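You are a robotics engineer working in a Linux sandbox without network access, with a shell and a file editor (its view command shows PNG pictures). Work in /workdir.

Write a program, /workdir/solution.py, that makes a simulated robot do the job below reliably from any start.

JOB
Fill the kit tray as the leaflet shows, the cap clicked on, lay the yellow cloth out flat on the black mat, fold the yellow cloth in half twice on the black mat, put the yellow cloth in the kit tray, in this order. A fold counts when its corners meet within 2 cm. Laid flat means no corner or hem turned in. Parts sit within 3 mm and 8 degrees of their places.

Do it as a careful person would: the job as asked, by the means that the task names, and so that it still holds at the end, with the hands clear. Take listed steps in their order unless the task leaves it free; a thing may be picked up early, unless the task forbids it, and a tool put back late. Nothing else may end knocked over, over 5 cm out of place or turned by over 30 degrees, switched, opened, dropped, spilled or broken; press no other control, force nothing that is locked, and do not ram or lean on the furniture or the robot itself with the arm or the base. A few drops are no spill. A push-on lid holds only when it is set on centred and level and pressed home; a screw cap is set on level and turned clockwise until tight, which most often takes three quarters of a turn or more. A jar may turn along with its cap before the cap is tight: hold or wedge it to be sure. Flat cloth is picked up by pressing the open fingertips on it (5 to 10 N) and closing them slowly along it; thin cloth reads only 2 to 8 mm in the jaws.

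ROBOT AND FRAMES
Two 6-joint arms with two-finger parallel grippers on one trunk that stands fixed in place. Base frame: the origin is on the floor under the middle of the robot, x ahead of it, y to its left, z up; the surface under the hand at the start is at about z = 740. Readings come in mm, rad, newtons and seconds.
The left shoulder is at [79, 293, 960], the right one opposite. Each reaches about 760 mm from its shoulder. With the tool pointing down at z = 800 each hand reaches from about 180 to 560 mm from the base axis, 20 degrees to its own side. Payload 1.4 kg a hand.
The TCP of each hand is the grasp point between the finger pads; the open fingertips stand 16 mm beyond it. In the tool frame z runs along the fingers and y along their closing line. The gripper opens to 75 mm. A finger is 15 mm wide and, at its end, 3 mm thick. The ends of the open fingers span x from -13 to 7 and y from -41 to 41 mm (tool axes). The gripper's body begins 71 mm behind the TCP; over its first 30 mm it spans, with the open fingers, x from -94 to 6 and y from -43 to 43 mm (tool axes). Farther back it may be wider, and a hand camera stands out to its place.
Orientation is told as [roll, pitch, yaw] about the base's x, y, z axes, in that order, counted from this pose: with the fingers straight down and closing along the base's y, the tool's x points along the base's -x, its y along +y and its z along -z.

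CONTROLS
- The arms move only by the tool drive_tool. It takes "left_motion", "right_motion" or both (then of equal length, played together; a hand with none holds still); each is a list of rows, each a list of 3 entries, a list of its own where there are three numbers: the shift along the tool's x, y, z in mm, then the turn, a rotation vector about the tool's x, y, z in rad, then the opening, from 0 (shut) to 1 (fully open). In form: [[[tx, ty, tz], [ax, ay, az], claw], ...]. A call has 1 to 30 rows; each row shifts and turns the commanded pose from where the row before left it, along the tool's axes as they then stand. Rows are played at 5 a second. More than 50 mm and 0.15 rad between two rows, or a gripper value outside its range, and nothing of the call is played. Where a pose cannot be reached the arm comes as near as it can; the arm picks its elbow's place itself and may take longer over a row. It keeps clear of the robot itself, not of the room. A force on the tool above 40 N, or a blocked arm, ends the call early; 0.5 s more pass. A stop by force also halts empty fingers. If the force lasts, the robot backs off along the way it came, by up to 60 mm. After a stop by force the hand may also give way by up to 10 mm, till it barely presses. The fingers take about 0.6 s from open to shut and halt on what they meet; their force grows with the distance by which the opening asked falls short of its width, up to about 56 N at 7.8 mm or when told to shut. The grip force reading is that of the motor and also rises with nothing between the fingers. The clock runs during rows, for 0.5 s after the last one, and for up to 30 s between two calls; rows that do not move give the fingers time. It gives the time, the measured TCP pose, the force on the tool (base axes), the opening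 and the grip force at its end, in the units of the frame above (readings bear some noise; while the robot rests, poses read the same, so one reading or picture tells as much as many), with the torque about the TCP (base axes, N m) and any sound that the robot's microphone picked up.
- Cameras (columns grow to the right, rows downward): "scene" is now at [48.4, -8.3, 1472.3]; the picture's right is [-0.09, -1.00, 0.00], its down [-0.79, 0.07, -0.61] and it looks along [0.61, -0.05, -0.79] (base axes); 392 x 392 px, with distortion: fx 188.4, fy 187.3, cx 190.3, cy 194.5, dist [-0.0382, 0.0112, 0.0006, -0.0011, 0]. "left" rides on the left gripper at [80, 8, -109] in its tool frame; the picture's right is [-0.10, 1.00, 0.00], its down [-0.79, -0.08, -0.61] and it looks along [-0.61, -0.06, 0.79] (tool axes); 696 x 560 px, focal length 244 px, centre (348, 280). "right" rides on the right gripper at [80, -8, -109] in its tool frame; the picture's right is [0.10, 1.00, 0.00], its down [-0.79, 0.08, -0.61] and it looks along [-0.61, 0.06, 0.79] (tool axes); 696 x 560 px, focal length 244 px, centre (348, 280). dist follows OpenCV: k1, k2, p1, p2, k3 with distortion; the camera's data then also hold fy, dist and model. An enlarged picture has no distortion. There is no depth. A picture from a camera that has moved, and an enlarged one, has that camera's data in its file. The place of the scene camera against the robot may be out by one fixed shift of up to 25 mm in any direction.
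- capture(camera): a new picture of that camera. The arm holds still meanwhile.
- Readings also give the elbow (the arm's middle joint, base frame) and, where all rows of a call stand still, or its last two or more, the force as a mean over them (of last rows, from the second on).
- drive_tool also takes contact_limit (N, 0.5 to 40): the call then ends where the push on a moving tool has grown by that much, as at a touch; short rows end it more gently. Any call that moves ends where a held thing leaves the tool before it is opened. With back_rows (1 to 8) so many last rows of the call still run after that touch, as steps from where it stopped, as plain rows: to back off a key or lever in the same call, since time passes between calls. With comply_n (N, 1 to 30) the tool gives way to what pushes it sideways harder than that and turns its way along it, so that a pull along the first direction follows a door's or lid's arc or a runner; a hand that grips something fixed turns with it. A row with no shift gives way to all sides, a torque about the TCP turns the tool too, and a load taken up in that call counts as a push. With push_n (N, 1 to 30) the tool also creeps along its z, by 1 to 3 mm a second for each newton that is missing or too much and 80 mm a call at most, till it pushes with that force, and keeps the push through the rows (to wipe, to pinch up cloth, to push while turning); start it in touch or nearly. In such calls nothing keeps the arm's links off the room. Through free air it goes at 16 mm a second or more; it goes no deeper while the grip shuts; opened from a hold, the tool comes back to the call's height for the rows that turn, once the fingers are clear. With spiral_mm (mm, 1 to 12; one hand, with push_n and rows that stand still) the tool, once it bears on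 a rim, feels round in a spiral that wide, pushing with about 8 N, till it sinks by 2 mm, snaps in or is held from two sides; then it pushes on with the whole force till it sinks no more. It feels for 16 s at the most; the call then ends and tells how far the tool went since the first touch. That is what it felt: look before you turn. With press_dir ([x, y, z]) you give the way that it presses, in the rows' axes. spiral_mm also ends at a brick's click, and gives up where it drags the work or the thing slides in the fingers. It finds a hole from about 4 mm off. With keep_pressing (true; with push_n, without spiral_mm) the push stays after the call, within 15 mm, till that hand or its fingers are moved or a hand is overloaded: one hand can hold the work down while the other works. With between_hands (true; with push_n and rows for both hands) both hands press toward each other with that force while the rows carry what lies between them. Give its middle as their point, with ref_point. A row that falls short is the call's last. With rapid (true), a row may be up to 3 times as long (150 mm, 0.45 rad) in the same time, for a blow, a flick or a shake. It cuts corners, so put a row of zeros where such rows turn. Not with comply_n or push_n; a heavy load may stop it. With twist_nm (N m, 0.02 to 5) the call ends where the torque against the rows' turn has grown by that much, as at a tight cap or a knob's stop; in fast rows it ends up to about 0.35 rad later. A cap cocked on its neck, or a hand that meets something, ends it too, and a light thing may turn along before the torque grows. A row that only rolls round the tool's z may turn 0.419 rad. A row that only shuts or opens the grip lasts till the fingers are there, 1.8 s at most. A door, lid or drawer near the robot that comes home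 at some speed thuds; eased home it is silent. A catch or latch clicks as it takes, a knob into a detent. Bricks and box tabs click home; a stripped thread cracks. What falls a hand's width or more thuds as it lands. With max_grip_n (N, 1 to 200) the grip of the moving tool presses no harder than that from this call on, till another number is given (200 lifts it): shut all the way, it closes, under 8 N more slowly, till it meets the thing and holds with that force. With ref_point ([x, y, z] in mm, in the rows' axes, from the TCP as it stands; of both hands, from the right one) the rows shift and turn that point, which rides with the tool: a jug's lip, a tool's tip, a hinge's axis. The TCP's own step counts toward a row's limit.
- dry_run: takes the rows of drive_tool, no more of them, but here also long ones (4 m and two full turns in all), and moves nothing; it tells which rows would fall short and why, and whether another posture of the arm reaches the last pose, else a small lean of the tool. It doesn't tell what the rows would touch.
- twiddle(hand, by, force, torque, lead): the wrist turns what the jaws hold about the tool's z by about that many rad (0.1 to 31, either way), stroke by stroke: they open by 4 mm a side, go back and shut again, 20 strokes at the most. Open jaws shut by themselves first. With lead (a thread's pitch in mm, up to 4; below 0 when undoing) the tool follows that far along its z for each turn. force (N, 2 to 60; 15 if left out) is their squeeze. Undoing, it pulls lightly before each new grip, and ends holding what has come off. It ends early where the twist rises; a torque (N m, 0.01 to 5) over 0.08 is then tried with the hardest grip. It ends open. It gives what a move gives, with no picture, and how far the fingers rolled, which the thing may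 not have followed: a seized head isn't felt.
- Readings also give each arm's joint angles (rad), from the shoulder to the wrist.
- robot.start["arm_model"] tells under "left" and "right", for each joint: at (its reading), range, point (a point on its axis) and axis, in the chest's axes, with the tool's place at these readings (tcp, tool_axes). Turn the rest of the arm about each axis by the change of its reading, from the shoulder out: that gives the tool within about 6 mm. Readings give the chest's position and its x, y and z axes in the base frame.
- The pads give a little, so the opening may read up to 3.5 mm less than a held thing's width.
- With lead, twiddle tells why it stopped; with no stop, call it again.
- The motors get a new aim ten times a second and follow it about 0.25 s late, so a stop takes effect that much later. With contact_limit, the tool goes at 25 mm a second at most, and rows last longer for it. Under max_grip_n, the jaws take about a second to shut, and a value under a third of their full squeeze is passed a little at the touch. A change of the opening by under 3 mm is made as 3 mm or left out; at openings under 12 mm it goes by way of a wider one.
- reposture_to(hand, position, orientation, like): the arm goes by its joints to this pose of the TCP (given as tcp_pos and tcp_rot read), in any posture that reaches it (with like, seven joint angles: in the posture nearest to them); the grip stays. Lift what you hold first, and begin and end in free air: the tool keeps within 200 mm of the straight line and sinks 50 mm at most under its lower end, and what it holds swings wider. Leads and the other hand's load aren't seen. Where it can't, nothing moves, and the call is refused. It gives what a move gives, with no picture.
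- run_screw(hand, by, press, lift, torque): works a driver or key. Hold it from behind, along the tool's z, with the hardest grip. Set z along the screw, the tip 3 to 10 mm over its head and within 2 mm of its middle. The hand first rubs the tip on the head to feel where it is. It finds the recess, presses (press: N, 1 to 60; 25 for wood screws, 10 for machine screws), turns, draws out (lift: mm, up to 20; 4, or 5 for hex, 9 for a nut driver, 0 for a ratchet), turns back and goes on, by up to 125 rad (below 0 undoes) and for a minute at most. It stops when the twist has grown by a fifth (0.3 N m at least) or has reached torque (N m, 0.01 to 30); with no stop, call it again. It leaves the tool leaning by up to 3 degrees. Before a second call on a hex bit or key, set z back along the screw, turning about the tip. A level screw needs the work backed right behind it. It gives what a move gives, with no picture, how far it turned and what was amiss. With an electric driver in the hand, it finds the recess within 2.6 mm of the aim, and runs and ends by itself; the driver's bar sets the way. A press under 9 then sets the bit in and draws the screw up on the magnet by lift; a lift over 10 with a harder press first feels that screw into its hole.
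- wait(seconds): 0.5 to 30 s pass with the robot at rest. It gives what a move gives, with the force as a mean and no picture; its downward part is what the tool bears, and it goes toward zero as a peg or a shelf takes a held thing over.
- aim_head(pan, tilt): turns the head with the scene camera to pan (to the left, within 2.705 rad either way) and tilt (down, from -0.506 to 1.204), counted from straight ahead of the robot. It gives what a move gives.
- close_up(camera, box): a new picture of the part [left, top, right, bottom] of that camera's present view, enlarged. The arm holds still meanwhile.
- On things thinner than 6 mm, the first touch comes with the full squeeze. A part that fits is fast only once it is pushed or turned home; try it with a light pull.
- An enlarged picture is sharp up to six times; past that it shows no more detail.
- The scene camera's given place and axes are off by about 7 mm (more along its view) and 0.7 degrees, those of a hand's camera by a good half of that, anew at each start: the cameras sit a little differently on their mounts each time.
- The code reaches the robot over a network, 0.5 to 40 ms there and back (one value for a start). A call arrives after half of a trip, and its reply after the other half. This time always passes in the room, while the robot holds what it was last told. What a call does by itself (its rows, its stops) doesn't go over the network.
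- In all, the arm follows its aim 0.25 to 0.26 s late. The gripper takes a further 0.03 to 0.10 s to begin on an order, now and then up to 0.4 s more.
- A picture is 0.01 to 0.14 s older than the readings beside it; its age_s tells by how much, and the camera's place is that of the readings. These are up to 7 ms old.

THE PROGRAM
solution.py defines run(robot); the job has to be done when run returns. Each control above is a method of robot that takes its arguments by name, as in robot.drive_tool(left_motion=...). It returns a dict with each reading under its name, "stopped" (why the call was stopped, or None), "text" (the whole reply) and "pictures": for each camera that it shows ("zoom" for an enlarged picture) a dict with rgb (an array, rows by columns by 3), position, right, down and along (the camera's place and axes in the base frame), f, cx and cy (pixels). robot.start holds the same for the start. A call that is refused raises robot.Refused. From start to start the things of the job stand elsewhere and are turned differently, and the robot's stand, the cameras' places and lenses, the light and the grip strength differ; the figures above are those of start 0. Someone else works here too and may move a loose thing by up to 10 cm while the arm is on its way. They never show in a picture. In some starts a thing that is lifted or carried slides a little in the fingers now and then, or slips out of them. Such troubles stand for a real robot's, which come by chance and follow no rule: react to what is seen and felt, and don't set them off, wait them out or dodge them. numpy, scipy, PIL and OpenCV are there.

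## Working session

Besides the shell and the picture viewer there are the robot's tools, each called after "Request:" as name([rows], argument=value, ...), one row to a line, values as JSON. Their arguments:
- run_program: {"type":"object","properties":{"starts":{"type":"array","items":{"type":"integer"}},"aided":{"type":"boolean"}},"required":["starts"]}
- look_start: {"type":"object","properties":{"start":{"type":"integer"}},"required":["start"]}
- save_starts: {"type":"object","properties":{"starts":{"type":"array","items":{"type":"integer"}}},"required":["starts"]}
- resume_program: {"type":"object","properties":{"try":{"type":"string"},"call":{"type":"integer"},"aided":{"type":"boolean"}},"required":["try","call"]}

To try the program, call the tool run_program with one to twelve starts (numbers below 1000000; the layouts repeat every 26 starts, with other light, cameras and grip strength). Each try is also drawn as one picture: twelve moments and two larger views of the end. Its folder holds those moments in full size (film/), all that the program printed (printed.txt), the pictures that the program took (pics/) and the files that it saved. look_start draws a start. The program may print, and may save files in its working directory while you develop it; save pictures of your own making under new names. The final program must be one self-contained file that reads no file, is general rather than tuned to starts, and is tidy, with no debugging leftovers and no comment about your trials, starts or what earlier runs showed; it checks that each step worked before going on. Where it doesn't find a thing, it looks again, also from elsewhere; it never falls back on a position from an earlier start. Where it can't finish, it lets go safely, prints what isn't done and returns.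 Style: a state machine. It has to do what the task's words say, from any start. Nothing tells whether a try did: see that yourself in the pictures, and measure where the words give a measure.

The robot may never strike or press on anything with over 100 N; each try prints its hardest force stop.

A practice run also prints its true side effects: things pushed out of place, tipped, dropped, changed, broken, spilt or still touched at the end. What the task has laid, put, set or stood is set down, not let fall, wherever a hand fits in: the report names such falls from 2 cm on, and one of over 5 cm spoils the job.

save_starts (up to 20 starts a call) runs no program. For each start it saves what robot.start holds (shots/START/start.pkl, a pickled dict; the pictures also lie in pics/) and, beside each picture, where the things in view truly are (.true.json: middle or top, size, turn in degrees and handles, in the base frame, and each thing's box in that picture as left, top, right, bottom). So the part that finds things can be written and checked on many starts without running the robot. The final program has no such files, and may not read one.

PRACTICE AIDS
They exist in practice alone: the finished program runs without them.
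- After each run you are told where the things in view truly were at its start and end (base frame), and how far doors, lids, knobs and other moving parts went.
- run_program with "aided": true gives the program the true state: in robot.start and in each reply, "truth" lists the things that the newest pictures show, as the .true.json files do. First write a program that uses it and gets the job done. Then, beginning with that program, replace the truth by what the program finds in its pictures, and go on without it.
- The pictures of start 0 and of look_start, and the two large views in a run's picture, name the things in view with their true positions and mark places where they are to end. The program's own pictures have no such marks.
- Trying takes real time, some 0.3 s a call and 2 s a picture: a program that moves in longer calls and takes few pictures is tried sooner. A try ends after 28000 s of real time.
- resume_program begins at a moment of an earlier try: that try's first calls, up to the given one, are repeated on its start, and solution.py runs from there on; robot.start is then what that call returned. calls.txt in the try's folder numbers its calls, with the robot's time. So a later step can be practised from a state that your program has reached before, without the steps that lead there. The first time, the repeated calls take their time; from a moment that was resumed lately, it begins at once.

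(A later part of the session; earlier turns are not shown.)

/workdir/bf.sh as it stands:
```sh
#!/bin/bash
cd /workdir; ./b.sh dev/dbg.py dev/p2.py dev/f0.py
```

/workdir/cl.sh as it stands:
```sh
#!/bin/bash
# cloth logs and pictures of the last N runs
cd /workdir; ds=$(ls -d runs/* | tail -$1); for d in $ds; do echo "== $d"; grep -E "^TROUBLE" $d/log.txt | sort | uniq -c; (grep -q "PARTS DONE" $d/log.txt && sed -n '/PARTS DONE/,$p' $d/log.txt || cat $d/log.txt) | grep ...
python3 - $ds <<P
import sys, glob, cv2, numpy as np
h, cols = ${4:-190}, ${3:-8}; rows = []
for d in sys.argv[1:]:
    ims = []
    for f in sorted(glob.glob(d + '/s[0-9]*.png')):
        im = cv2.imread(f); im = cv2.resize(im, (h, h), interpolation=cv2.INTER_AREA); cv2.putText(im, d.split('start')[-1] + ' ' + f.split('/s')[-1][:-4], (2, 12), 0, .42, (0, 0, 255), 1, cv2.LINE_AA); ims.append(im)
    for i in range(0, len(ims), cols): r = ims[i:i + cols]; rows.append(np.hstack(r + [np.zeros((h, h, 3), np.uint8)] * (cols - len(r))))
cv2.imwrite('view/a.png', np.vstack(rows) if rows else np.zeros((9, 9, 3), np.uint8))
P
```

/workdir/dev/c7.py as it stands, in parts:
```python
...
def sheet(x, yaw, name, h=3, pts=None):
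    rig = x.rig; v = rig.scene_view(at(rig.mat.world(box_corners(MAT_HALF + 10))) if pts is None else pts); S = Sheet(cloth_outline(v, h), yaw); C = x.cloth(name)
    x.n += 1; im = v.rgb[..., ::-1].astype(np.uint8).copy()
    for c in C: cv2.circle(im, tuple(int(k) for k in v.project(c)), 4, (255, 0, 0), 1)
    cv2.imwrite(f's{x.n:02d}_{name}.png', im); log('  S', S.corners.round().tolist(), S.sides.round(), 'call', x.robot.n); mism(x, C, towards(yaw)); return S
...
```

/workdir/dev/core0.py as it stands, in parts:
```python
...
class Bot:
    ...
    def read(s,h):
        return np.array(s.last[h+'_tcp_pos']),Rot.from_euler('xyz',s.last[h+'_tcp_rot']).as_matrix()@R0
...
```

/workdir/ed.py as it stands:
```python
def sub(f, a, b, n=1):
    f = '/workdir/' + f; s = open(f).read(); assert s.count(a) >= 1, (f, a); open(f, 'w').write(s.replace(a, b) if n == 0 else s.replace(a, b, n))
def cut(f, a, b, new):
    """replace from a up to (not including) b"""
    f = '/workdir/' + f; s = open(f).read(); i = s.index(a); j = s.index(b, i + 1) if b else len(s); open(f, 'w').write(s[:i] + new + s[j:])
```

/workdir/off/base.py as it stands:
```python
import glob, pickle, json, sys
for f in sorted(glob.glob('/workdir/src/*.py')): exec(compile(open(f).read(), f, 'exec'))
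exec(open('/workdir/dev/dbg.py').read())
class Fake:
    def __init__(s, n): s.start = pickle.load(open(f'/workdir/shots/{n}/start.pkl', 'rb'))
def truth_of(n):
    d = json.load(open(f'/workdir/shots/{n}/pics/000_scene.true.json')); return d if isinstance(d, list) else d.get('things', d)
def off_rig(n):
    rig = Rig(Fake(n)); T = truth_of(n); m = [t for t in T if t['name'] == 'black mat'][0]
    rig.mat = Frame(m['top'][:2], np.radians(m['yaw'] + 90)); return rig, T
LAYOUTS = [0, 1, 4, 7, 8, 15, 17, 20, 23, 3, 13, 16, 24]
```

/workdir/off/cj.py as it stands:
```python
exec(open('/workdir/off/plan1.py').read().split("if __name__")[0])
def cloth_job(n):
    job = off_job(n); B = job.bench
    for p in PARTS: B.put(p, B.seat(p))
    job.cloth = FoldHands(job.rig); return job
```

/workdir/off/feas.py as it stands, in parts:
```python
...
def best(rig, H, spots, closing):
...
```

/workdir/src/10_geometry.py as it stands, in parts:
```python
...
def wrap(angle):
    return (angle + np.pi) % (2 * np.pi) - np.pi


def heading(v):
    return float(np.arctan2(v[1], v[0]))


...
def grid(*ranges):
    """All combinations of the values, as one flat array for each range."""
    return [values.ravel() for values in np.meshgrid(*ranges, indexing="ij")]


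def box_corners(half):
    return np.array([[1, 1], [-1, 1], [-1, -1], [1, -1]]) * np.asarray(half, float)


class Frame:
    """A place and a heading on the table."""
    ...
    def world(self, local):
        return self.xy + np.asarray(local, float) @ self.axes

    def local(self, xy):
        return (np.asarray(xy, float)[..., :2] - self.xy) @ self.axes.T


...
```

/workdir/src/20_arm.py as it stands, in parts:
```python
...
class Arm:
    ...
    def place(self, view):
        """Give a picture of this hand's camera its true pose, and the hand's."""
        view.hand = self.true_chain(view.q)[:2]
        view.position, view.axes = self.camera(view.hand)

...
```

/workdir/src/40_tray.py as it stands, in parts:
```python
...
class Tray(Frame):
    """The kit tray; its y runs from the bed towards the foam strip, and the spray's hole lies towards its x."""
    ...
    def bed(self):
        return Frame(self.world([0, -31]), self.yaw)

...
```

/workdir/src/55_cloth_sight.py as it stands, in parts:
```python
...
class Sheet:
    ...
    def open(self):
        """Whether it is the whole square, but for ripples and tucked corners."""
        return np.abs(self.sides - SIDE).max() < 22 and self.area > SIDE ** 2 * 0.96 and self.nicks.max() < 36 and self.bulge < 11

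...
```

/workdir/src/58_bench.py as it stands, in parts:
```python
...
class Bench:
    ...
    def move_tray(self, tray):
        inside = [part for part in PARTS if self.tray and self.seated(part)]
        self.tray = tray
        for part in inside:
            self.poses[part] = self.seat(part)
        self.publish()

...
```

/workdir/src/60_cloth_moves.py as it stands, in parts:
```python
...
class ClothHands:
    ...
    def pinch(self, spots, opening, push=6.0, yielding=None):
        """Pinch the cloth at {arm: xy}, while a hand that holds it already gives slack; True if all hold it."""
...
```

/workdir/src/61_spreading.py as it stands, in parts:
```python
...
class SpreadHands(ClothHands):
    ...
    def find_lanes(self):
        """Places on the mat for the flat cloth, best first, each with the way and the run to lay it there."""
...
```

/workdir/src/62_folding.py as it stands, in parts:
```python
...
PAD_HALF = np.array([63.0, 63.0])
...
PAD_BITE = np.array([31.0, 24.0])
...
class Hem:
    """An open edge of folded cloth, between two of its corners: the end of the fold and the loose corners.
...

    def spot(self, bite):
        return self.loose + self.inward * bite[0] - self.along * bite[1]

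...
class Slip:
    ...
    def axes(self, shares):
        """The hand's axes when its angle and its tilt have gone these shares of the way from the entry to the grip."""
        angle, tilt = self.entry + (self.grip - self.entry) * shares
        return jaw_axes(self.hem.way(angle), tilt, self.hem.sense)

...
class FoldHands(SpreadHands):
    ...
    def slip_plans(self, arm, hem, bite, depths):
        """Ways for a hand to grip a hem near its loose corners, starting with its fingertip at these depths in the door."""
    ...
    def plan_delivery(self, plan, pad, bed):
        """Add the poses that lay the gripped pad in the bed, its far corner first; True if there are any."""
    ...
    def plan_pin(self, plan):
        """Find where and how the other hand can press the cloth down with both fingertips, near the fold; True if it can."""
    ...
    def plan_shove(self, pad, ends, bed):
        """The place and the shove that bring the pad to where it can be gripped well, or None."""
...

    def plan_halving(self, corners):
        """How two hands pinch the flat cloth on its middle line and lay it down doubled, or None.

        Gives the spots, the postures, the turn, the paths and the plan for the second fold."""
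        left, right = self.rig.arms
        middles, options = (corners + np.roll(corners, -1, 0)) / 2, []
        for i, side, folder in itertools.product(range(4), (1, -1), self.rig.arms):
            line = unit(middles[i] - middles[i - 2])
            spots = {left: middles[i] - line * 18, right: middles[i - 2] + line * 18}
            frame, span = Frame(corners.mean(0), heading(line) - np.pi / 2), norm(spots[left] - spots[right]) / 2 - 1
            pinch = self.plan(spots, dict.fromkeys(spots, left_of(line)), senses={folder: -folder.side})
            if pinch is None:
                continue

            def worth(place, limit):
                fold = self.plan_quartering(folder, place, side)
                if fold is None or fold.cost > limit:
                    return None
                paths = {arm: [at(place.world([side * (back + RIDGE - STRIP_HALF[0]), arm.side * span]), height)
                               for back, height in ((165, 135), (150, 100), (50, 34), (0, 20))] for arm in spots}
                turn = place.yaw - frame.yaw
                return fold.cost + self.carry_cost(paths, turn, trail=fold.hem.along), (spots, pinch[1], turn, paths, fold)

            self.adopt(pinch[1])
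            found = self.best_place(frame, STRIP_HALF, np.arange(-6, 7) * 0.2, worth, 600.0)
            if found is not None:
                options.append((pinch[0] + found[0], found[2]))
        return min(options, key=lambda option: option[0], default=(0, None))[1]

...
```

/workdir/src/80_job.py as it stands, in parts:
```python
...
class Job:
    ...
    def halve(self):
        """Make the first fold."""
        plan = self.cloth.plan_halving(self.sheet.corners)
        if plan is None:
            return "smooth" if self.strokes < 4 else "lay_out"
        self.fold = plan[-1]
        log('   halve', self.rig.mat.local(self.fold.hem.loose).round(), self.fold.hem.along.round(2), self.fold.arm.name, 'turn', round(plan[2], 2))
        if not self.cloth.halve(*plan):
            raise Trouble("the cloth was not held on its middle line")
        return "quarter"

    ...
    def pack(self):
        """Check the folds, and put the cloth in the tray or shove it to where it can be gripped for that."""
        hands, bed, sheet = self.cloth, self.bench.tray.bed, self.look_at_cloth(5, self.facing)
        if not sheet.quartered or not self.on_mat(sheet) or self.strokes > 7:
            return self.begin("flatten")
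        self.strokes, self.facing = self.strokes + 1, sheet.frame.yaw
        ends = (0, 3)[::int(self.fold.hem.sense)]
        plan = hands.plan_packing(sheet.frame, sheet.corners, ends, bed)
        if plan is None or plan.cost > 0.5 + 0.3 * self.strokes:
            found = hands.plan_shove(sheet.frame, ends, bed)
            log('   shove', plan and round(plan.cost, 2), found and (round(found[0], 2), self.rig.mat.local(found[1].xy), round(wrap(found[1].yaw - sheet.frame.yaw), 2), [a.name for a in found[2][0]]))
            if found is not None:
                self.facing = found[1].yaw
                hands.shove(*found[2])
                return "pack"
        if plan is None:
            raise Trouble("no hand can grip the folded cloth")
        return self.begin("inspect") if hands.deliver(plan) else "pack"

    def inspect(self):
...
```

```bash
cd /workdir; ./cl.sh 1 . 5 340
```

```text
== runs/169_start43
STATE flatten 570.9 0
  truth [[129,93,1],[128,-162,1],[-127,-158,1],[-129,92,1]] top 8.0 open 0.99 pairs [250,255,255,258,359,361]
#1 call 6 area 65155 sides [255. 247. 251. 257.] diag [356. 358.] nicks [2.9 1.4 0.7 3.5] bulge 4.2
STATE halve 573.1 5
   halve [ 77. 156.] [0.98 0.2 ] left turn 0.2
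   gaps 2.2 2.2
   lean [('left',(0.46),(0.05)),('right',(0.77),(-0.34))]
    laid near [-5,-1,1] [-6,2,3] far [-5,8,1] [-4,9,2] tip [19,-109,18] max 252
    swivel near [-5,-1,1] [-6,1,3] far [-5,8,1] [-4,9,2] tip [43,-109,5] max 253
STATE quarter 615.3 7
   pin [87. 38.] [-0.3 -0.9] 46.0
    pinned near [-6,1,1] [-7,4,2] far [-5,8,1] [-4,9,2] tip [43,-109,5] max 254
MARK pinned call + 35
   slip gap 2.6 left cost 0.42 [0.9 1.1] [0.6 0.9] floor -0.6
    slip near [-2,4,3] [-5,5,7] far [-5,8,1] [-4,9,2] tip [22,-25,7] max 252
MARK slip call + 47
    down near [-2,13,9] [2,-1,3] far [-4,7,1] [-2,8,2] tip [-26,-25,12] max 16
    out near [-4,14,5] [3,7,4] far [-4,7,1] [-2,8,2] tip [0,-31,56] max 9
STATE pack 655.2 7
  truth [[134,-91,4],[134,-86,2],[132,-84,1],[139,-83,5]] top 19.0 open 0.27 pairs [3,5,7,8,8,9]
#2 call 59 area 16989 sides [130. 124. 133. 125.] diag [182. 180.] nicks [0.7 2.8 1.5 4. ] bulge 3.8
   shove None ((0.6),([ 40.,-42.]),0.5,['left'])
STATE pack 680.3 12
  truth [[133,-53,4],[129,-52,2],[126,-52,1],[133,-44,5]] top 16.0 open 0.27 pairs [3,5,8,9,9,11]
#3 call 74 area 17068 sides [128. 122. 136. 127.] diag [182. 181.] nicks [0.3 1.7 3.6 5.6] bulge 2.9
MARK pad call + 74
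   pin [69. 39.] [ 0. -1.] 46.0
   slip gap 4.2 left cost 0.21 [0.7 1.1] [0.8 0.9] floor -0.6
    slip near [7,-3,19] [10,-3,15] far [-132,-9,26] [-122,-3,12] tip [36,-23,9] max 18
   over [[112,290,190],[116,286,187],[120,283,183],[111,285,199]] top 224.0 open 0.15 pairs [6,6,10,13,13,18]
   down [[63,346,28],[67,343,25],[72,340,21],[62,341,37]] top 62.0 open 0.23 pairs [6,7,10,13,13,19]
STATE inspect 748.1 13
  truth [[60,352,9],[63,349,6],[64,344,5],[57,346,10]] top 21.0 open 0.27 pairs [5,5,7,8,9,10]
#4 call 114 area 15586 sides [119. 124. 122. 120.] diag [171. 171.] nicks [2.7 2.7 3.3 1. ] bulge 5.7
```

View /workdir/view/a.png

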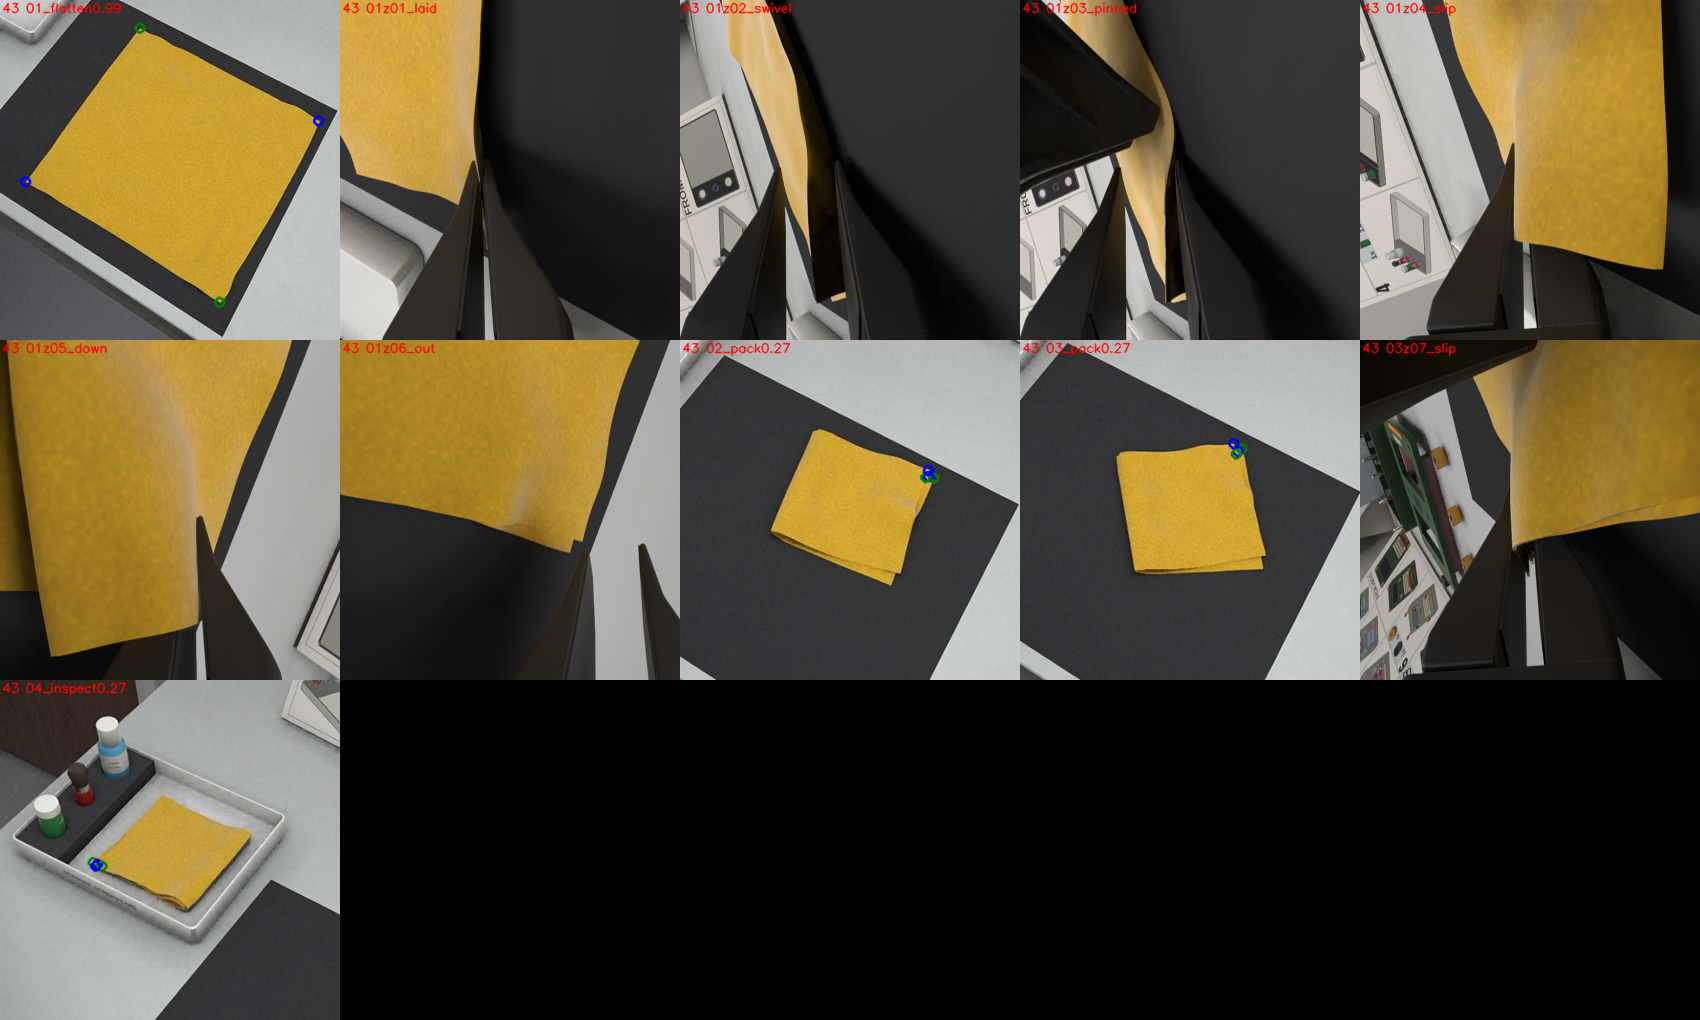

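```bash
cd /workdir && for d in $(ls -d runs/* | awk -F'[/_]' '{c[$2]++; l[$2]=l[$2]" "$0} END{for(k in c) if(c[k]>=4) print l[k]}' | tr ' ' '\n' | sort | tail -24); do echo $d $(stat -c %w $d/spy.txt 2>/dev/null| cut -c12-19) $(stat -c %y $d/spy.txt 2>/dev/null| cut -c12-19) $(tail -1 $d/spy.txt | cut -d' ' -f1,2); done; grep -n "tray" runs/169_start43/spy.txt | head -3; tail -14 runs/169_start43/spy.txt | cut -c1-220
```

```text
runs/115_start20 07:51:38 07:52:25 50 None
runs/115_start23 07:51:38 07:51:57 25 None
runs/115_start25 07:51:38 07:52:27 54 None
runs/115_start3 07:51:39 07:52:32 56 None
runs/121_start1
runs/121_start14
runs/121_start17
runs/121_start25
runs/122_start1 08:21:01 08:24:22 123 None
runs/122_start14 08:21:04 08:24:30 116 162.6
runs/122_start17 08:21:02 08:25:09 163 None
runs/122_start25 08:21:01 08:24:12 124 None
runs/128_start26 08:50:08 08:53:41 206 None
runs/128_start30 08:50:08 08:53:32 227 None
runs/128_start33 08:50:09 08:54:22 254 None
runs/128_start46 08:50:13 08:53:48 218 None
runs/129_start29 09:01:13 09:06:30 338 None
runs/129_start45 09:01:14 09:04:24 202 None
runs/129_start50 09:01:13 09:06:20 311 None
runs/129_start72 09:01:14 09:03:16 196 None
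runs/133_start43 09:32:35 09:39:38 355 384.2
runs/133_start52 09:32:35 09:39:42 396 441.2
runs/133_start53 09:32:34 09:47:11 575 702.3
runs/133_start55 09:32:35 09:44:18 485 625.2
101 731.5 drive_tool {'right_motion': 4}   [[150.8, -502.4, 1006.3], 46.2, [1.3, 1.2, -1.7]]
102 732.7 drive_tool {'left_motion': 3}   [[467.3, 174.5, 800.6], 4.0, [1.1, 1.0, -1.0]]
103 739.1 drive_tool {'left_motion': 29}   [[508.5, 475.3, 930.4], 4.2, [4.4, 1.9, 0.1]]
104 None capture {'camera': 'scene'}   []
105 743.2 drive_tool {'left_motion': 18}   [[461.5, 529.6, 768.4], 4.2, [-0.5, -2.2, 3.5]]
106 743.9 drive_tool {'left_motion': 1}   [[459.8, 532.4, 767.1], 4.2, [-0.7, -1.1, 2.5]]
107 None capture {'camera': 'scene'}   []
108 745.1 drive_tool {'left_motion': 3}   [[462.1, 535.5, 767.1], 20.0, [-2.3, -1.3, 1.0]]
109 746.6 drive_tool {'left_motion': 5}   [[443.9, 518.2, 788.5], 20.0, [3.4, 2.3, -4.7]]
110 748.1 drive_tool {'left_motion': 5}   [[444.6, 518.9, 834.7], 20.0, [-1.9, -0.5, -1.7]]
111 751.5 drive_tool {'left_motion': 14, 'right_motion': 14}   [[150.3, 502.8, 1007.4], 20.0, [3.0, 2.7, 0.0], [150.3, -501.5, 1006.6], 46.2, [0.9, -0.8, 0.6]]
112 None close_up {'camera': 'scene', 'box': [104, 119, 286, 301]}   []
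113 None close_up {'camera': 'scene', 'box': [137, 143, 203, 209]}   []
114 None capture {'camera': 'scene'}   []tail: cannot open 'runs/121_start1/spy.txt' for reading: No such file or directory
tail: cannot open 'runs/121_start14/spy.txt' for reading: No such file or directory
tail: cannot open 'runs/121_start17/spy.txt' for reading: No such file or directory
tail: cannot open 'runs/121_start25/spy.txt' for reading: No such file or directory
```

```bash
cd /workdir && cat off/plan1.py | head -20; cat > off/t25.py <<'E'
exec(open('/workdir/off/cj.py').read())
for n in range(26):
    job = cloth_job(n); rig = job.rig; T = job.bench.tray
    print(n, rig.mat.xy.round(), round(rig.mat.yaw, 2), 'tray', rig.mat.local(T.xy).round(), round(wrap(T.yaw - rig.mat.yaw), 2), 'bed', rig.mat.local(T.bed.xy).round(), T.bed.xy.round(), list(rig.obstacles) if n == 0 else '')
E
python3 off/t25.py; cat src/58_bench.py
```

```text
exec(open('/workdir/off/base.py').read())
log = print; G = {}
N = dict(spray='screen spray', tube='swab tube', brush='dust brush', cap='spray cap')
def off_job(n):
    rig, T = off_rig(n); job = Job.__new__(Job); job.rig = rig; B = job.bench = Bench(rig); job.parts = PartHands(rig, B); job.home = None
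    t = thing(T, 'kit tray'); B.tray = Tray(t['centre'][:2], np.radians(t['yaw'] + 90)) if t else Tray(rig.mat.world([123, 320]), rig.mat.yaw)
    c = thing(T, 'yellow cloth'); B.cloth = np.vstack([np.array(c['own_corners'])[:, :2], c['centre'][:2] + 80 * towards(np.arange(12) * .52)])
    for p in PARTS: B.put(p, (at(thing(T, N[p.name])['centre']), UP))
    return job
if __name__ == '__main__':
  for n in map(int, sys.argv[1:]):
    job = off_job(n); B = job.bench; t0 = time.time(); out = []
    def survey():
        loose = [p for p in PARTS if not B.seated(p)]
        if not loose: return "return_tray" if job.home else "done"
        return "fetch_tray" if max(job.parts.seat_cost(p, B.tray) for p in loose) > 0.65 else "fill"
    def move_part(a, b, fin):
        if a is None: raise Trouble('no plan')
        out.append(f'{a.part.name}:{fin.__name__[0]}{a.arm.name[0].upper()}{np.arccos(-a.axes[2,2]):.1f}'); B.put(a.part, b.pose)
    job.survey, job.move_part = survey, move_part; log = lambda *a: None
0 [ 422. -135.] 0.0 tray [123. 320.] 0.0 bed [123. 289.] [545. 154.] ['back of the bench', 'side of the bench', 'spray', 'cap', 'brush', 'tube', 'bed', 'foam', 'near rim', 'far rim', 'end rim']
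1 [372.  65.] 0.0 tray [123. 320.] 0.0 bed [123. 289.] [495. 354.] 
2 [372.  65.] 0.0 tray [123. 320.] 0.0 bed [123. 289.] [495. 354.] 
3 [ 344. -182.] -0.79 tray [124. 320.] 0.0 bed [124. 289.] [636. -65.] 
4 [422. 115.] 0.0 tray [123. 320.] 0.0 bed [123. 289.] [545. 404.] 
5 [ 344. -182.] -0.79 tray [124. 320.] 0.0 bed [124. 289.] [636. -65.] 
6 [ 344. -182.] -0.79 tray [123. 320.] 0.0 bed [123. 289.] [635. -65.] 
7 [ 372. -185.] 0.0 tray [123. 320.] 0.0 bed [123. 289.] [495. 104.] 
8 [ 422. -235.] 0.0 tray [123. 320.] 0.0 bed [123. 289.] [545.  54.] 
9 [ 422. -135.] 0.0 tray [123. 320.] 0.0 bed [123. 289.] [545. 154.] 
10 [ 422. -135.] 0.0 tray [123. 320.] 0.0 bed [123. 289.] [545. 154.] 
11 [ 422. -135.] 0.0 tray [123. 320.] 0.0 bed [123. 289.] [545. 154.] 
12 [ 422. -135.] 0.0 tray [123. 320.] 0.0 bed [123. 289.] [545. 154.] 
13 [ 344. -111.] -0.79 tray [123. 320.] 0.0 bed [123. 289.] [635.   6.] 
14 [ 422. -135.] 0.0 tray [123. 320.] 0.0 bed [123. 289.] [545. 154.] 
15 [372. -85.] 0.0 tray [123. 320.] 0.0 bed [123. 289.] [495. 204.] 
16 [ 309. -146.] -0.79 tray [123. 320.] 0.0 bed [123. 289.] [600. -29.] 
17 [372. 215.] 0.0 tray [123. 320.] 0.0 bed [123. 289.] [495. 504.] 
18 [ 344. -111.] -0.79 tray [123. 320.] 0.0 bed [123. 289.] [635.   6.] 
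19 [ 344. -111.] -0.79 tray [123. 320.] 0.0 bed [123. 289.] [635.   6.] 
20 [472. -85.] 0.0 tray [123. 320.] 0.0 bed [123. 289.] [595. 204.] 
21 [ 422. -135.] 0.0 tray [123. 320.] 0.0 bed [123. 289.] [545. 154.] 
22 [ 372. -185.] 0.0 tray [123. 320.] 0.0 bed [123. 289.] [495. 104.] 
23 [ 472. -185.] 0.0 tray [123. 320.] 0.0 bed [123. 289.] [595. 104.] 
24 [ 380. -146.] -0.79 tray [123. 320.] 0.0 bed [123. 289.] [671. -29.] 
25 [ 344. -111.] -0.79 tray [127. 234.] -3.12 bed [126. 265.] [621. -13.] 


# ---------------------------------------------------------------- what stands where

class Bench:
    """Keeps track of the tray, the parts and the cloth, and tells the rig what to keep clear of."""

    TILES = [(60, -110), (60, 110), (240, -110), (240, 110), (-90, -110), (-90, 110), (240, 340), (-20, 340), (60, -300)]

    def __init__(self, rig):
        self.rig, self.tray, self.cloth = rig, None, None
        self.poses = {}
        self.publish()

    def publish(self):
        mat = self.rig.mat
        boxes = {"back of the bench": (Frame(mat.world([650, 100]), mat.yaw), np.array([300, 600]), 300),
                 "side of the bench": (Frame(mat.world([100, -565]), mat.yaw), np.array([270, 300]), 45)}
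        boxes.update({part.name: part.obstacle(*pose) for part, pose in self.poses.items()})
        if self.tray is not None:
            boxes.update(self.tray.obstacles())
        self.rig.obstacles = boxes

    def put(self, part, pose):
        self.poses.pop(part, None)
        if pose is not None:
            self.poses[part] = pose
        self.publish()

    def on_bench(self, xy):
        return (np.abs(self.rig.mat.local(xy) - [130, 60]) < [305, 460]).all(-1)

    def seat(self, part):
        """Where the part belongs."""
        if part is CAP:
            foot, axis = self.poses[SPRAY]
            return foot + axis * CAP_SEAT, axis
        return self.tray.seat(part)

    def seated(self, part):
        known = part in self.poses and (part is not CAP or self.seated(SPRAY))
        return known and norm(self.poses[part][0] - self.seat(part)[0]) < 3

    def wide_view(self):
        return self.rig.scene_view(at(self.rig.mat.world([130, 110] + box_corners([290, 400]))))

    def look_at_tray(self):
        """True if the scene camera shows the tray; what sits in it goes along with it."""
        before = self.tray
        inside = [part for part in self.poses if self.seated(part)] if before else []
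        for rough in (before, None):
            rough = rough or find_tray(self.wide_view(), self.rig.mat)
            if rough is not None:
                view = self.rig.scene_view(rough.foam_corners())
                for part in inside:
                    view.hide(part.hull(at(rough.world(before.local(self.poses[part][0])), self.poses[part][0][2] - TABLE_Z), UP))
                tray, _, share = rough.fitted(view)
                if share > 0.5:
                    self.move_tray(tray)
                    return True
        return False

    def move_tray(self, tray):
        inside = [part for part in PARTS if self.tray and self.seated(part)]
        self.tray = tray
        for part in inside:
            self.poses[part] = self.seat(part)
        self.publish()

    def spot(self, part, view, near=None, within=130.0):
        """The pose of a loose part in a picture, or None."""
        if part is CAP:
            for other, pose in self.poses.items():
                if other is not CAP:
                    view.hide(other.hull(*pose))

        def allowed(xy):
            outside = (np.abs(self.tray.local(xy)) > Tray.HALF + 5).any(-1)
            return self.on_bench(xy) & outside & (near is None or norm(xy - near[:2]) < within)

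        return part.find(view, allowed)

    def tile(self, xy, half=130):
        return self.rig.scene_view(np.vstack([at(xy[:2] + box_corners([half, half]), height) for height in (0, 60)]))

    def look_for(self, parts):
        """Find these loose parts with the scene camera; gives those that it does not show."""
        tiles, views = [self.rig.mat.world(tile) for tile in self.TILES], {}
        for part in sorted(parts, key=lambda part: part is CAP):
            last = self.poses.get(part)
            order = range(len(tiles)) if last is None else np.argsort(norm(tiles - last[0][:2]))
            self.put(part, None)
            for i in order:
                if i not in views:
                    views[i] = self.tile(tiles[i])
                rough = self.spot(part, views[i])
                pose = rough and self.spot(part, self.tile(rough[0], 70), rough[0], 40)
                if pose:
                    self.put(part, pose)
                    break
        return [part for part in parts if part not in self.poses]

    def look_at_cloth(self, height=3.0, closely=False):
        """True if the cameras show the cloth; closely, a hand's camera fills in what the scene camera does not show."""
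        rig = self.rig
        rough = cloth_outline([self.wide_view()], height, rig.mat.world([0, 130]), 420, 3)[0]
        if rough is None or not closely:
            self.cloth = rough
            return rough is not None
        views = [rig.scene_view(np.vstack([at(rough + offset, height) for offset in box_corners([14, 14])]))]; G['view'] = views[0]
        while True:
            self.cloth, cut = cloth_outline(views, height, (rough.min(0) + rough.max(0)) / 2, np.ptp(rough, axis=0).max() / 2 + 70, 0.7)
            if self.cloth is None or len(cut) == 0 or len(views) > 2:
                return self.cloth is not None
            view = rig.peek(at(cut[np.argsort(cut[:, 0])[len(cut) // 2]] + box_corners([55, 55]))); log('   peek', len(cut), cut.mean(0), view is not None)
            if view is None:
                return True
            views.append(view); G['peek'] = view
```

```bash
cd /workdir && cat > off/t25.py <<'E'
exec(open('/workdir/off/cj.py').read())
from collections import Counter
for n in map(int, sys.argv[1:]):
    job = cloth_job(n); H, rig = job.cloth, job.rig; mat = rig.mat; bed = job.bench.tray.bed
    for ends in ((0, 3), (3, 0)):
        c = Counter(); best = []
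        for x, y, yaw in zip(*grid([-60, 0, 60], [-84, -21, 42], np.arange(16) * np.pi / 8)):
            pad = Frame(mat.world([x, y]), yaw); hem = Hem(pad.world(box_corners(PAD_HALF)), *ends)
            for arm in rig.arms:
                p = next(H.slip_plans(arm, hem, PAD_BITE, (-20, 14)), None)
                if not p: continue
                c[arm.name, 'slip'] += 1
                if not H.plan_delivery(p, pad, bed): continue
                c[arm.name, 'deliver'] += 1
                if not H.plan_pin(p): continue
                c[arm.name, 'pin'] += 1; best.append((round(p.cost, 2), arm.name, int(x), int(y), round(wrap(yaw), 1)))
        print(n, ends, dict(c), str(sorted(best)[:3]).replace('np.float64', ''))
E
python3 off/t25.py 25 13 24 20 8; sed -n 1,60p src/40_tray.py; grep -n "class Drag" -A48 src/59_parts.py
```

```text
25 (0, 3) {('left', 'slip'): 12, ('left', 'deliver'): 12, ('left', 'pin'): 10, ('right', 'slip'): 1, ('right', 'deliver'): 1} [((0.33), 'left', 0, 42, (1.2)), ((0.35), 'left', -60, 42, (0.8)), ((0.37), 'left', 60, -84, (0.8))]
25 (3, 0) {('right', 'slip'): 19, ('left', 'slip'): 7} []
13 (0, 3) {('left', 'slip'): 21, ('left', 'deliver'): 21, ('left', 'pin'): 19, ('right', 'slip'): 4, ('right', 'deliver'): 4} [((0.26), 'left', 0, -21, (0.8)), ((0.27), 'left', 0, 42, (1.2)), ((0.27), 'left', 60, -21, (0.8))]
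13 (3, 0) {('right', 'slip'): 23, ('right', 'deliver'): 23, ('right', 'pin'): 21, ('left', 'slip'): 7, ('left', 'deliver'): 7, ('left', 'pin'): 7} [((0.26), 'right', 0, -21, (-0.8)), ((0.26), 'right', 60, -84, (-0.8)), ((0.27), 'right', -60, 42, (-0.8))]
24 (0, 3) {('left', 'slip'): 24, ('right', 'slip'): 12, ('right', 'deliver'): 12} []
24 (3, 0) {('right', 'slip'): 27, ('right', 'deliver'): 27, ('right', 'pin'): 27, ('left', 'slip'): 15, ('left', 'deliver'): 5, ('left', 'pin'): 5} [((0.23), 'right', -60, -21, (-0.8)), ((0.23), 'right', 60, -84, (-0.8)), ((0.24), 'right', -60, 42, (-0.8))]
20 (0, 3) {('left', 'slip'): 27, ('left', 'deliver'): 21, ('left', 'pin'): 21, ('right', 'slip'): 36} [((0.77), 'left', -60, -84, (0.8)), ((0.77), 'left', -60, 42, (0.8)), ((0.78), 'left', -60, -84, (1.2))]
20 (3, 0) {('left', 'slip'): 30, ('left', 'deliver'): 30, ('left', 'pin'): 23, ('right', 'slip'): 31} [((0.36), 'left', 0, -84, (-3.1)), ((0.38), 'left', -60, -21, (2.7)), ((0.47), 'left', -60, 42, (2.7))]
8 (0, 3) {('right', 'slip'): 29, ('right', 'deliver'): 29, ('left', 'slip'): 12} []
8 (3, 0) {('left', 'slip'): 21, ('left', 'deliver'): 21, ('left', 'pin'): 21, ('right', 'slip'): 30, ('right', 'deliver'): 30, ('right', 'pin'): 26} [((0.21), 'right', -60, 42, (-0.8)), ((0.21), 'right', 0, -21, (-1.6)), ((0.21), 'right', 0, -21, (-1.2))]


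# ---------------------------------------------------------------- seeing the tray

class Tray(Frame):
    """The kit tray; its y runs from the bed towards the foam strip, and the spray's hole lies towards its x."""

    HALF = np.array([95.0, 125.0])
    FLOOR, FOAM, RIM = 4.0, 27.0, 30.0
    HOLES = {"spray": (55.0, 16.7), "brush": (-3.0, 11.1), "tube": (-57.5, 13.6)}      # x and radius

    @property
    def bed(self):
        return Frame(self.world([0, -31]), self.yaw)

    def hole(self, name):
        return self.world([self.HOLES[name][0], 90.0])

    def seat(self, part):
        """The pose in which the part belongs."""
        return at(self.hole((SPRAY if part is CAP else part).name), self.FLOOR + CAP_SEAT * (part is CAP)), UP

    def foam_corners(self):
        return at(self.world([0, 90] + box_corners([98, 38])), self.FOAM)

    def hull(self):
        return np.vstack([at(self.world(box_corners(self.HALF)), height) for height in (0, self.RIM)])

    def obstacles(self):
        boxes = {"bed": ([0, -31], [90, 89], self.RIM), "foam": ([0, 92], [95, 33], self.RIM),
                 "near rim": ([-92, 0], [3, 125], 14), "far rim": ([92, 0], [3, 125], 14), "end rim": ([0, -122], [95, 3], 14)}
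        return {name: (Frame(self.world(middle), self.yaw), np.array(half, float), height)
                for name, (middle, half, height) in boxes.items()}

    def fitted(self, view, reach=8.0, rise=0.5):
        """The tray as the foam's edges and holes show it, how much higher they seem, and the share that fits."""
        edge, outward = polygon_samples([0, 90] + box_corners([90, 30]), 24, 0.08)
        open_side = outward[:, 1] < -0.5
        heights = np.where(open_side & (self.local(view.position)[1] < 60), self.FLOOR, self.FOAM)
        for x, radius in self.HOLES.values():
            ring = towards(heading([x, 90] - self.local(view.position)) + np.linspace(-1.3, 1.3, 14))
            edge, outward = np.vstack([edge, [x, 90] + ring * radius]), np.vstack([outward, ring])
            heights = np.r_[heights, np.full(len(ring), self.FOAM)]

        def moved(x):
            yaw = self.yaw + x[2]
            return Tray(self.world([0, 90]) + x[:2] - left_of(towards(yaw)) * 90, yaw)

        def contour(x):
            return level_contour(moved(x).world(edge), outward @ moved(x).axes, heights + x[3])

        x, share = fit_contour(view, np.log(view.gray + 5), contour, [reach, reach, reach / 60, rise], reach,
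                               lambda inner, outer: (outer - inner > 0.15) & (inner < 4.8))
        return moved(x), x[3], share


def find_tray(view, mat):
    """The tray, from the dark foam strip beside its light bed, or None."""
    cell = 4.0
    cells = mat.world(np.stack(np.meshgrid(np.arange(-260, 420, cell), np.arange(-400, 640, cell), indexing="ij"), -1))
299:class Drag:
300-    """A way for an arm to slide the tray to a target, holding it by a wall of its bed."""
301-
302-    WALLS = ([([x, y], np.pi / 2) for x in (-92.5, 92.5) for y in (-95, -65, -35, -5)]
303-             + [([x, -122.5], 0.0) for x in (-60, -20, 20, 60)])
304-    OPENING = 30.0
305-
306-    def __init__(self, rig, tray, target):
307-        self.rig, self.target, self.cost = rig, target, np.inf
308-        self.trays = [Tray(tray.xy + (target.xy - tray.xy) * share, tray.yaw + wrap(target.yaw - tray.yaw) * share)
309-                      for share in np.linspace(0, 1, 6)]
310-        index, turns, tilts = grid(range(len(self.WALLS)), [0, np.pi], np.arange(-8, 9) * 0.1)
311-        spots, along = (np.array(values)[index] for values in zip(*self.WALLS))
312-        axes = np.array([hand_axes(tray.yaw + along + turns, tilts) for tray in self.trays])
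313-        positions = tcp_for(np.array([at(tray.world(spots), 13) for tray in self.trays]), axes)
314-        loose = [part.name for part in PARTS if not part.name in rig.obstacles or (np.abs(tray.local(rig.obstacles[part.name][0].xy)) > Tray.HALF).any()]
315-        clear = np.minimum(rig.clearance(positions[0], axes[0], ["bed", "near rim", "far rim", "end rim"] + loose, skim=10, gap=self.OPENING),
316-                           rig.clearance(positions[-1], axes[-1], [*tray.obstacles(), *(part.name for part in PARTS)], skim=10, gap=self.OPENING))
317-        for arm in rig.arms:
318-            room = np.minimum(*(arm.rough_joints(positions - axes[..., 2] * back, axes)[1].min(0) for back in (-8, 60)))
319-            cost = np.where((room > 0.1) & (clear > 8), 0.5 * tilts ** 2 + 0.08 / np.maximum(room, 0.01) + 3 / np.maximum(clear, 1), np.inf)
320-            if cost.min() < self.cost:
321-                self.cost, self.arm = cost.min(), arm
322-                self.poses = list(zip(positions[:, cost.argmin()], axes[:, cost.argmin()]))
323-
324-    def sweeps(self, part, xy):
325-        """Whether the tray or the hand would come near the part if it stood at these places."""
326-        balls = Arm.hand_balls(self.OPENING)
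327-        centres = np.vstack([position + balls[:, :3] @ axes.T for position, axes in self.poses])
328-        beyond = np.stack(np.broadcast_arrays(norm(xy[..., None, :] - centres[:, :2]) - part.radius, centres[:, 2] - TABLE_Z - part.height), -1)
329-        by_hand = (norm(np.maximum(beyond, 0)) - np.tile(balls[:, 3], len(self.poses))).min(-1)
330-        by_tray = np.min([norm(np.maximum(np.abs(tray.local(xy)) - Tray.HALF, 0)) for tray in self.trays], 0) - part.radius
331-        return np.minimum(by_hand, by_tray) < 22
332-
333-    def run(self):
334-        """True if the hand got hold of the wall and slid it all the way."""
335-        rig, arm = self.rig, self.arm
336-        position, axes = self.poses[0]
337-        rig.park(rig.other(arm))
338-        rig.swing({arm: rig.joint_path(arm, [(position - axes[:, 2] * 60, axes)])[0]}, claws={arm: self.OPENING / FULL_GAP})
339-        view = rig.hand_zoom(arm, self.trays[0].foam_corners())
340-        seen, _, share = self.trays[0].fitted(view, 12, 3)
341-        offset = seen.world(self.trays[0].local(position)) - position[:2]
342-        log('   tray seen', offset.round(1), round(share, 2)); SNAP(view)
343-        if norm(offset) > 8 and share > 0.35:
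344-            return False
345-        rig.line(arm, (position, axes), step=8)
346-        rig.settle(arm, within=3)
347-        rig.grip({arm: 0}, 7, max_grip_n=45)
```

```bash
cd /workdir && python3 - <<'E'
from ed import *
f = 'src/62_folding.py'
sub(f, '''    def spot(self, bite):''', '''    def pad(self):
        """The place of the pad that comes of turning this hem of a strip over, and the ends of the pad's hem at that fold."""
        return Frame(self.opposite - (self.along + self.inward) * PAD_HALF[0], heading(self.along)), (0, 3)[::int(self.sense)]

    def spot(self, bite):''')
sub(f, "def plan_halving(self, corners):", "def plan_halving(self, corners, bed):")
sub(f, '''            if found is not None:
                options.append((pinch[0] + found[0], found[2]))
        return min(options, key=lambda option: option[0], default=(0, None))[1]''', '''            if found is not None:
                options.append((pinch[0] + found[0], found[2]))
        best = (np.inf, None)
        for cost, plan in sorted(options, key=lambda option: option[0]):
            packing = cost + 0.3 < best[0] and self.plan_shove(*plan[-1].hem.pad(), bed)
            if packing and cost + packing[0] / 2 < best[0]:
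                best = (cost + packing[0] / 2, plan)
        return best[1]''')
f = 'src/80_job.py'
sub(f, "plan_halving(self.sheet.corners)", "plan_halving(self.sheet.corners, self.bench.tray.bed)")
sub(f, "ends = (0, 3)[::int(self.fold.hem.sense)]", "ends = self.fold.hem.pad()[1]")
E
./bf.sh; cat > off/fold_map.py <<'E'
exec(open('/workdir/off/cj.py').read())
for arg in sys.argv[1:]:
    n, *dy = map(int, arg.split(','))
    job = cloth_job(n); H, rig = job.cloth, job.rig; mat = rig.mat; B = job.bench
    if dy: B.move_tray(Tray(B.tray.xy + mat.axes[1] * dy[0], B.tray.yaw))
    t0 = time.time(); L = H.find_lanes(); t1 = time.time(); place = L[0][0]
    plan = H.plan_halving(place.world(box_corners([126, 126])), B.tray.bed); t2 = time.time()
    out = [arg, 'lanes', len(L), sum(l[1] > 0 for l in L), mat.local(place.xy).round(), round(place.yaw, 2), L[0][1:3], round(L[0][3], 2)]
    if plan:
        f = plan[-1]; pad, ends = f.hem.pad()
        out += ['turn', round(plan[2], 1), f.arm.name, 'c', round(f.cost, 2), 'pad', mat.local(pad.xy).round(), round(pad.yaw, 2)]
        s = H.plan_shove(pad, ends, B.tray.bed)
        out += ['shove', s and (round(s[0], 2), mat.local(s[1].xy).round(), round(wrap(s[1].yaw - pad.yaw), 2))]
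    print(str(' '.join(map(str, out))).replace('np.float64', ''), 't', round(t1 - t0), round(t2 - t1), flush=True)
E
(python3 off/fold_map.py 25 25,40 25,90 24 20 16 & python3 off/fold_map.py 8 4 7 15 23 13 3; wait) 2>&1
```

```text
25 lanes 3 1 [ 60. -38.] 0.79 (-1, 330) 2.03 t 1 7
8 lanes 36 6 [-20.  38.] 0.0 (-1, 330) 0.8 turn 0.0 right c 0.22 pad [40. 62.] -0.0 shove ((0.61), array([40., 63.]), -0.75) t 4 7
25,40 lanes 25 5 [0. 0.] -0.79 (-1, 330) 0.62 t 2 8
4 lanes 77 33 [  0. -20.] 0.0 (1, 330) 0.48 turn 0.0 left c 0.27 pad [  0. -62.] 0.0 shove ((0.74), array([  0., -63.]), 0.5) t 7 11
25,90 lanes 59 13 [0. 0.] 0.79 (-1, 280) 0.56 turn 0.2 left c 0.7 pad [ -8. -40.] -0.59 shove ((0.85), array([ -0., -21.]), 1.25) t 5 17
7 lanes 59 11 [0. 0.] 0.0 (-1, 330) 0.59 turn 0.0 right c 0.18 pad [40. 62.] -0.0 shove ((0.56), array([40., 63.]), -0.5) t 6 7
24 lanes 58 28 [20. 38.] 0.79 (1, 330) 0.49 turn -0.2 right c 0.18 pad [-61.  54.] 0.59 shove ((0.79), array([-40.,  63.]), -1.0) t 5 10
15 lanes 79 29 [0. 0.] 0.0 (-1, 330) 0.48 turn 0.2 right c 0.19 pad [28. 61.] 0.2 shove ((0.66), array([20., 63.]), -0.5) t 7 11
23 lanes 45 19 [-20.  38.] 0.0 (1, 330) 0.62 turn 0.0 right c 0.19 pad [ 0. 62.] -0.0 shove ((0.73), array([ 0., 63.]), -0.75) t 4 9
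20 lanes 76 38 [0. 0.] 0.0 (1, 330) 0.42 turn 0.4 right c 0.18 pad [-4. 57.] 0.4 shove ((1.6), array([-40., -42.]), 2.25) t 7 32
13 lanes 59 13 [0. 0.] 0.79 (-1, 280) 0.56 turn -0.2 right c 0.18 pad [-61.  75.] 0.59 shove ((0.85), array([-40.,  63.]), -1.0) t 5 13
16 lanes 16 4 [20. 38.] 0.79 (-1, 330) 0.89 turn -0.2 right c 0.3 pad [-61.  75.] 0.59 shove ((0.85), array([-40.,  84.]), -1.25) t 2 10
3 lanes 29 13 [0. 0.] 0.79 (-1, 280) 0.53 turn -0.2 right c 0.18 pad [-61.  75.] 0.59 shove ((0.74), array([-40.,  63.]), -1.0) t 3 7
```

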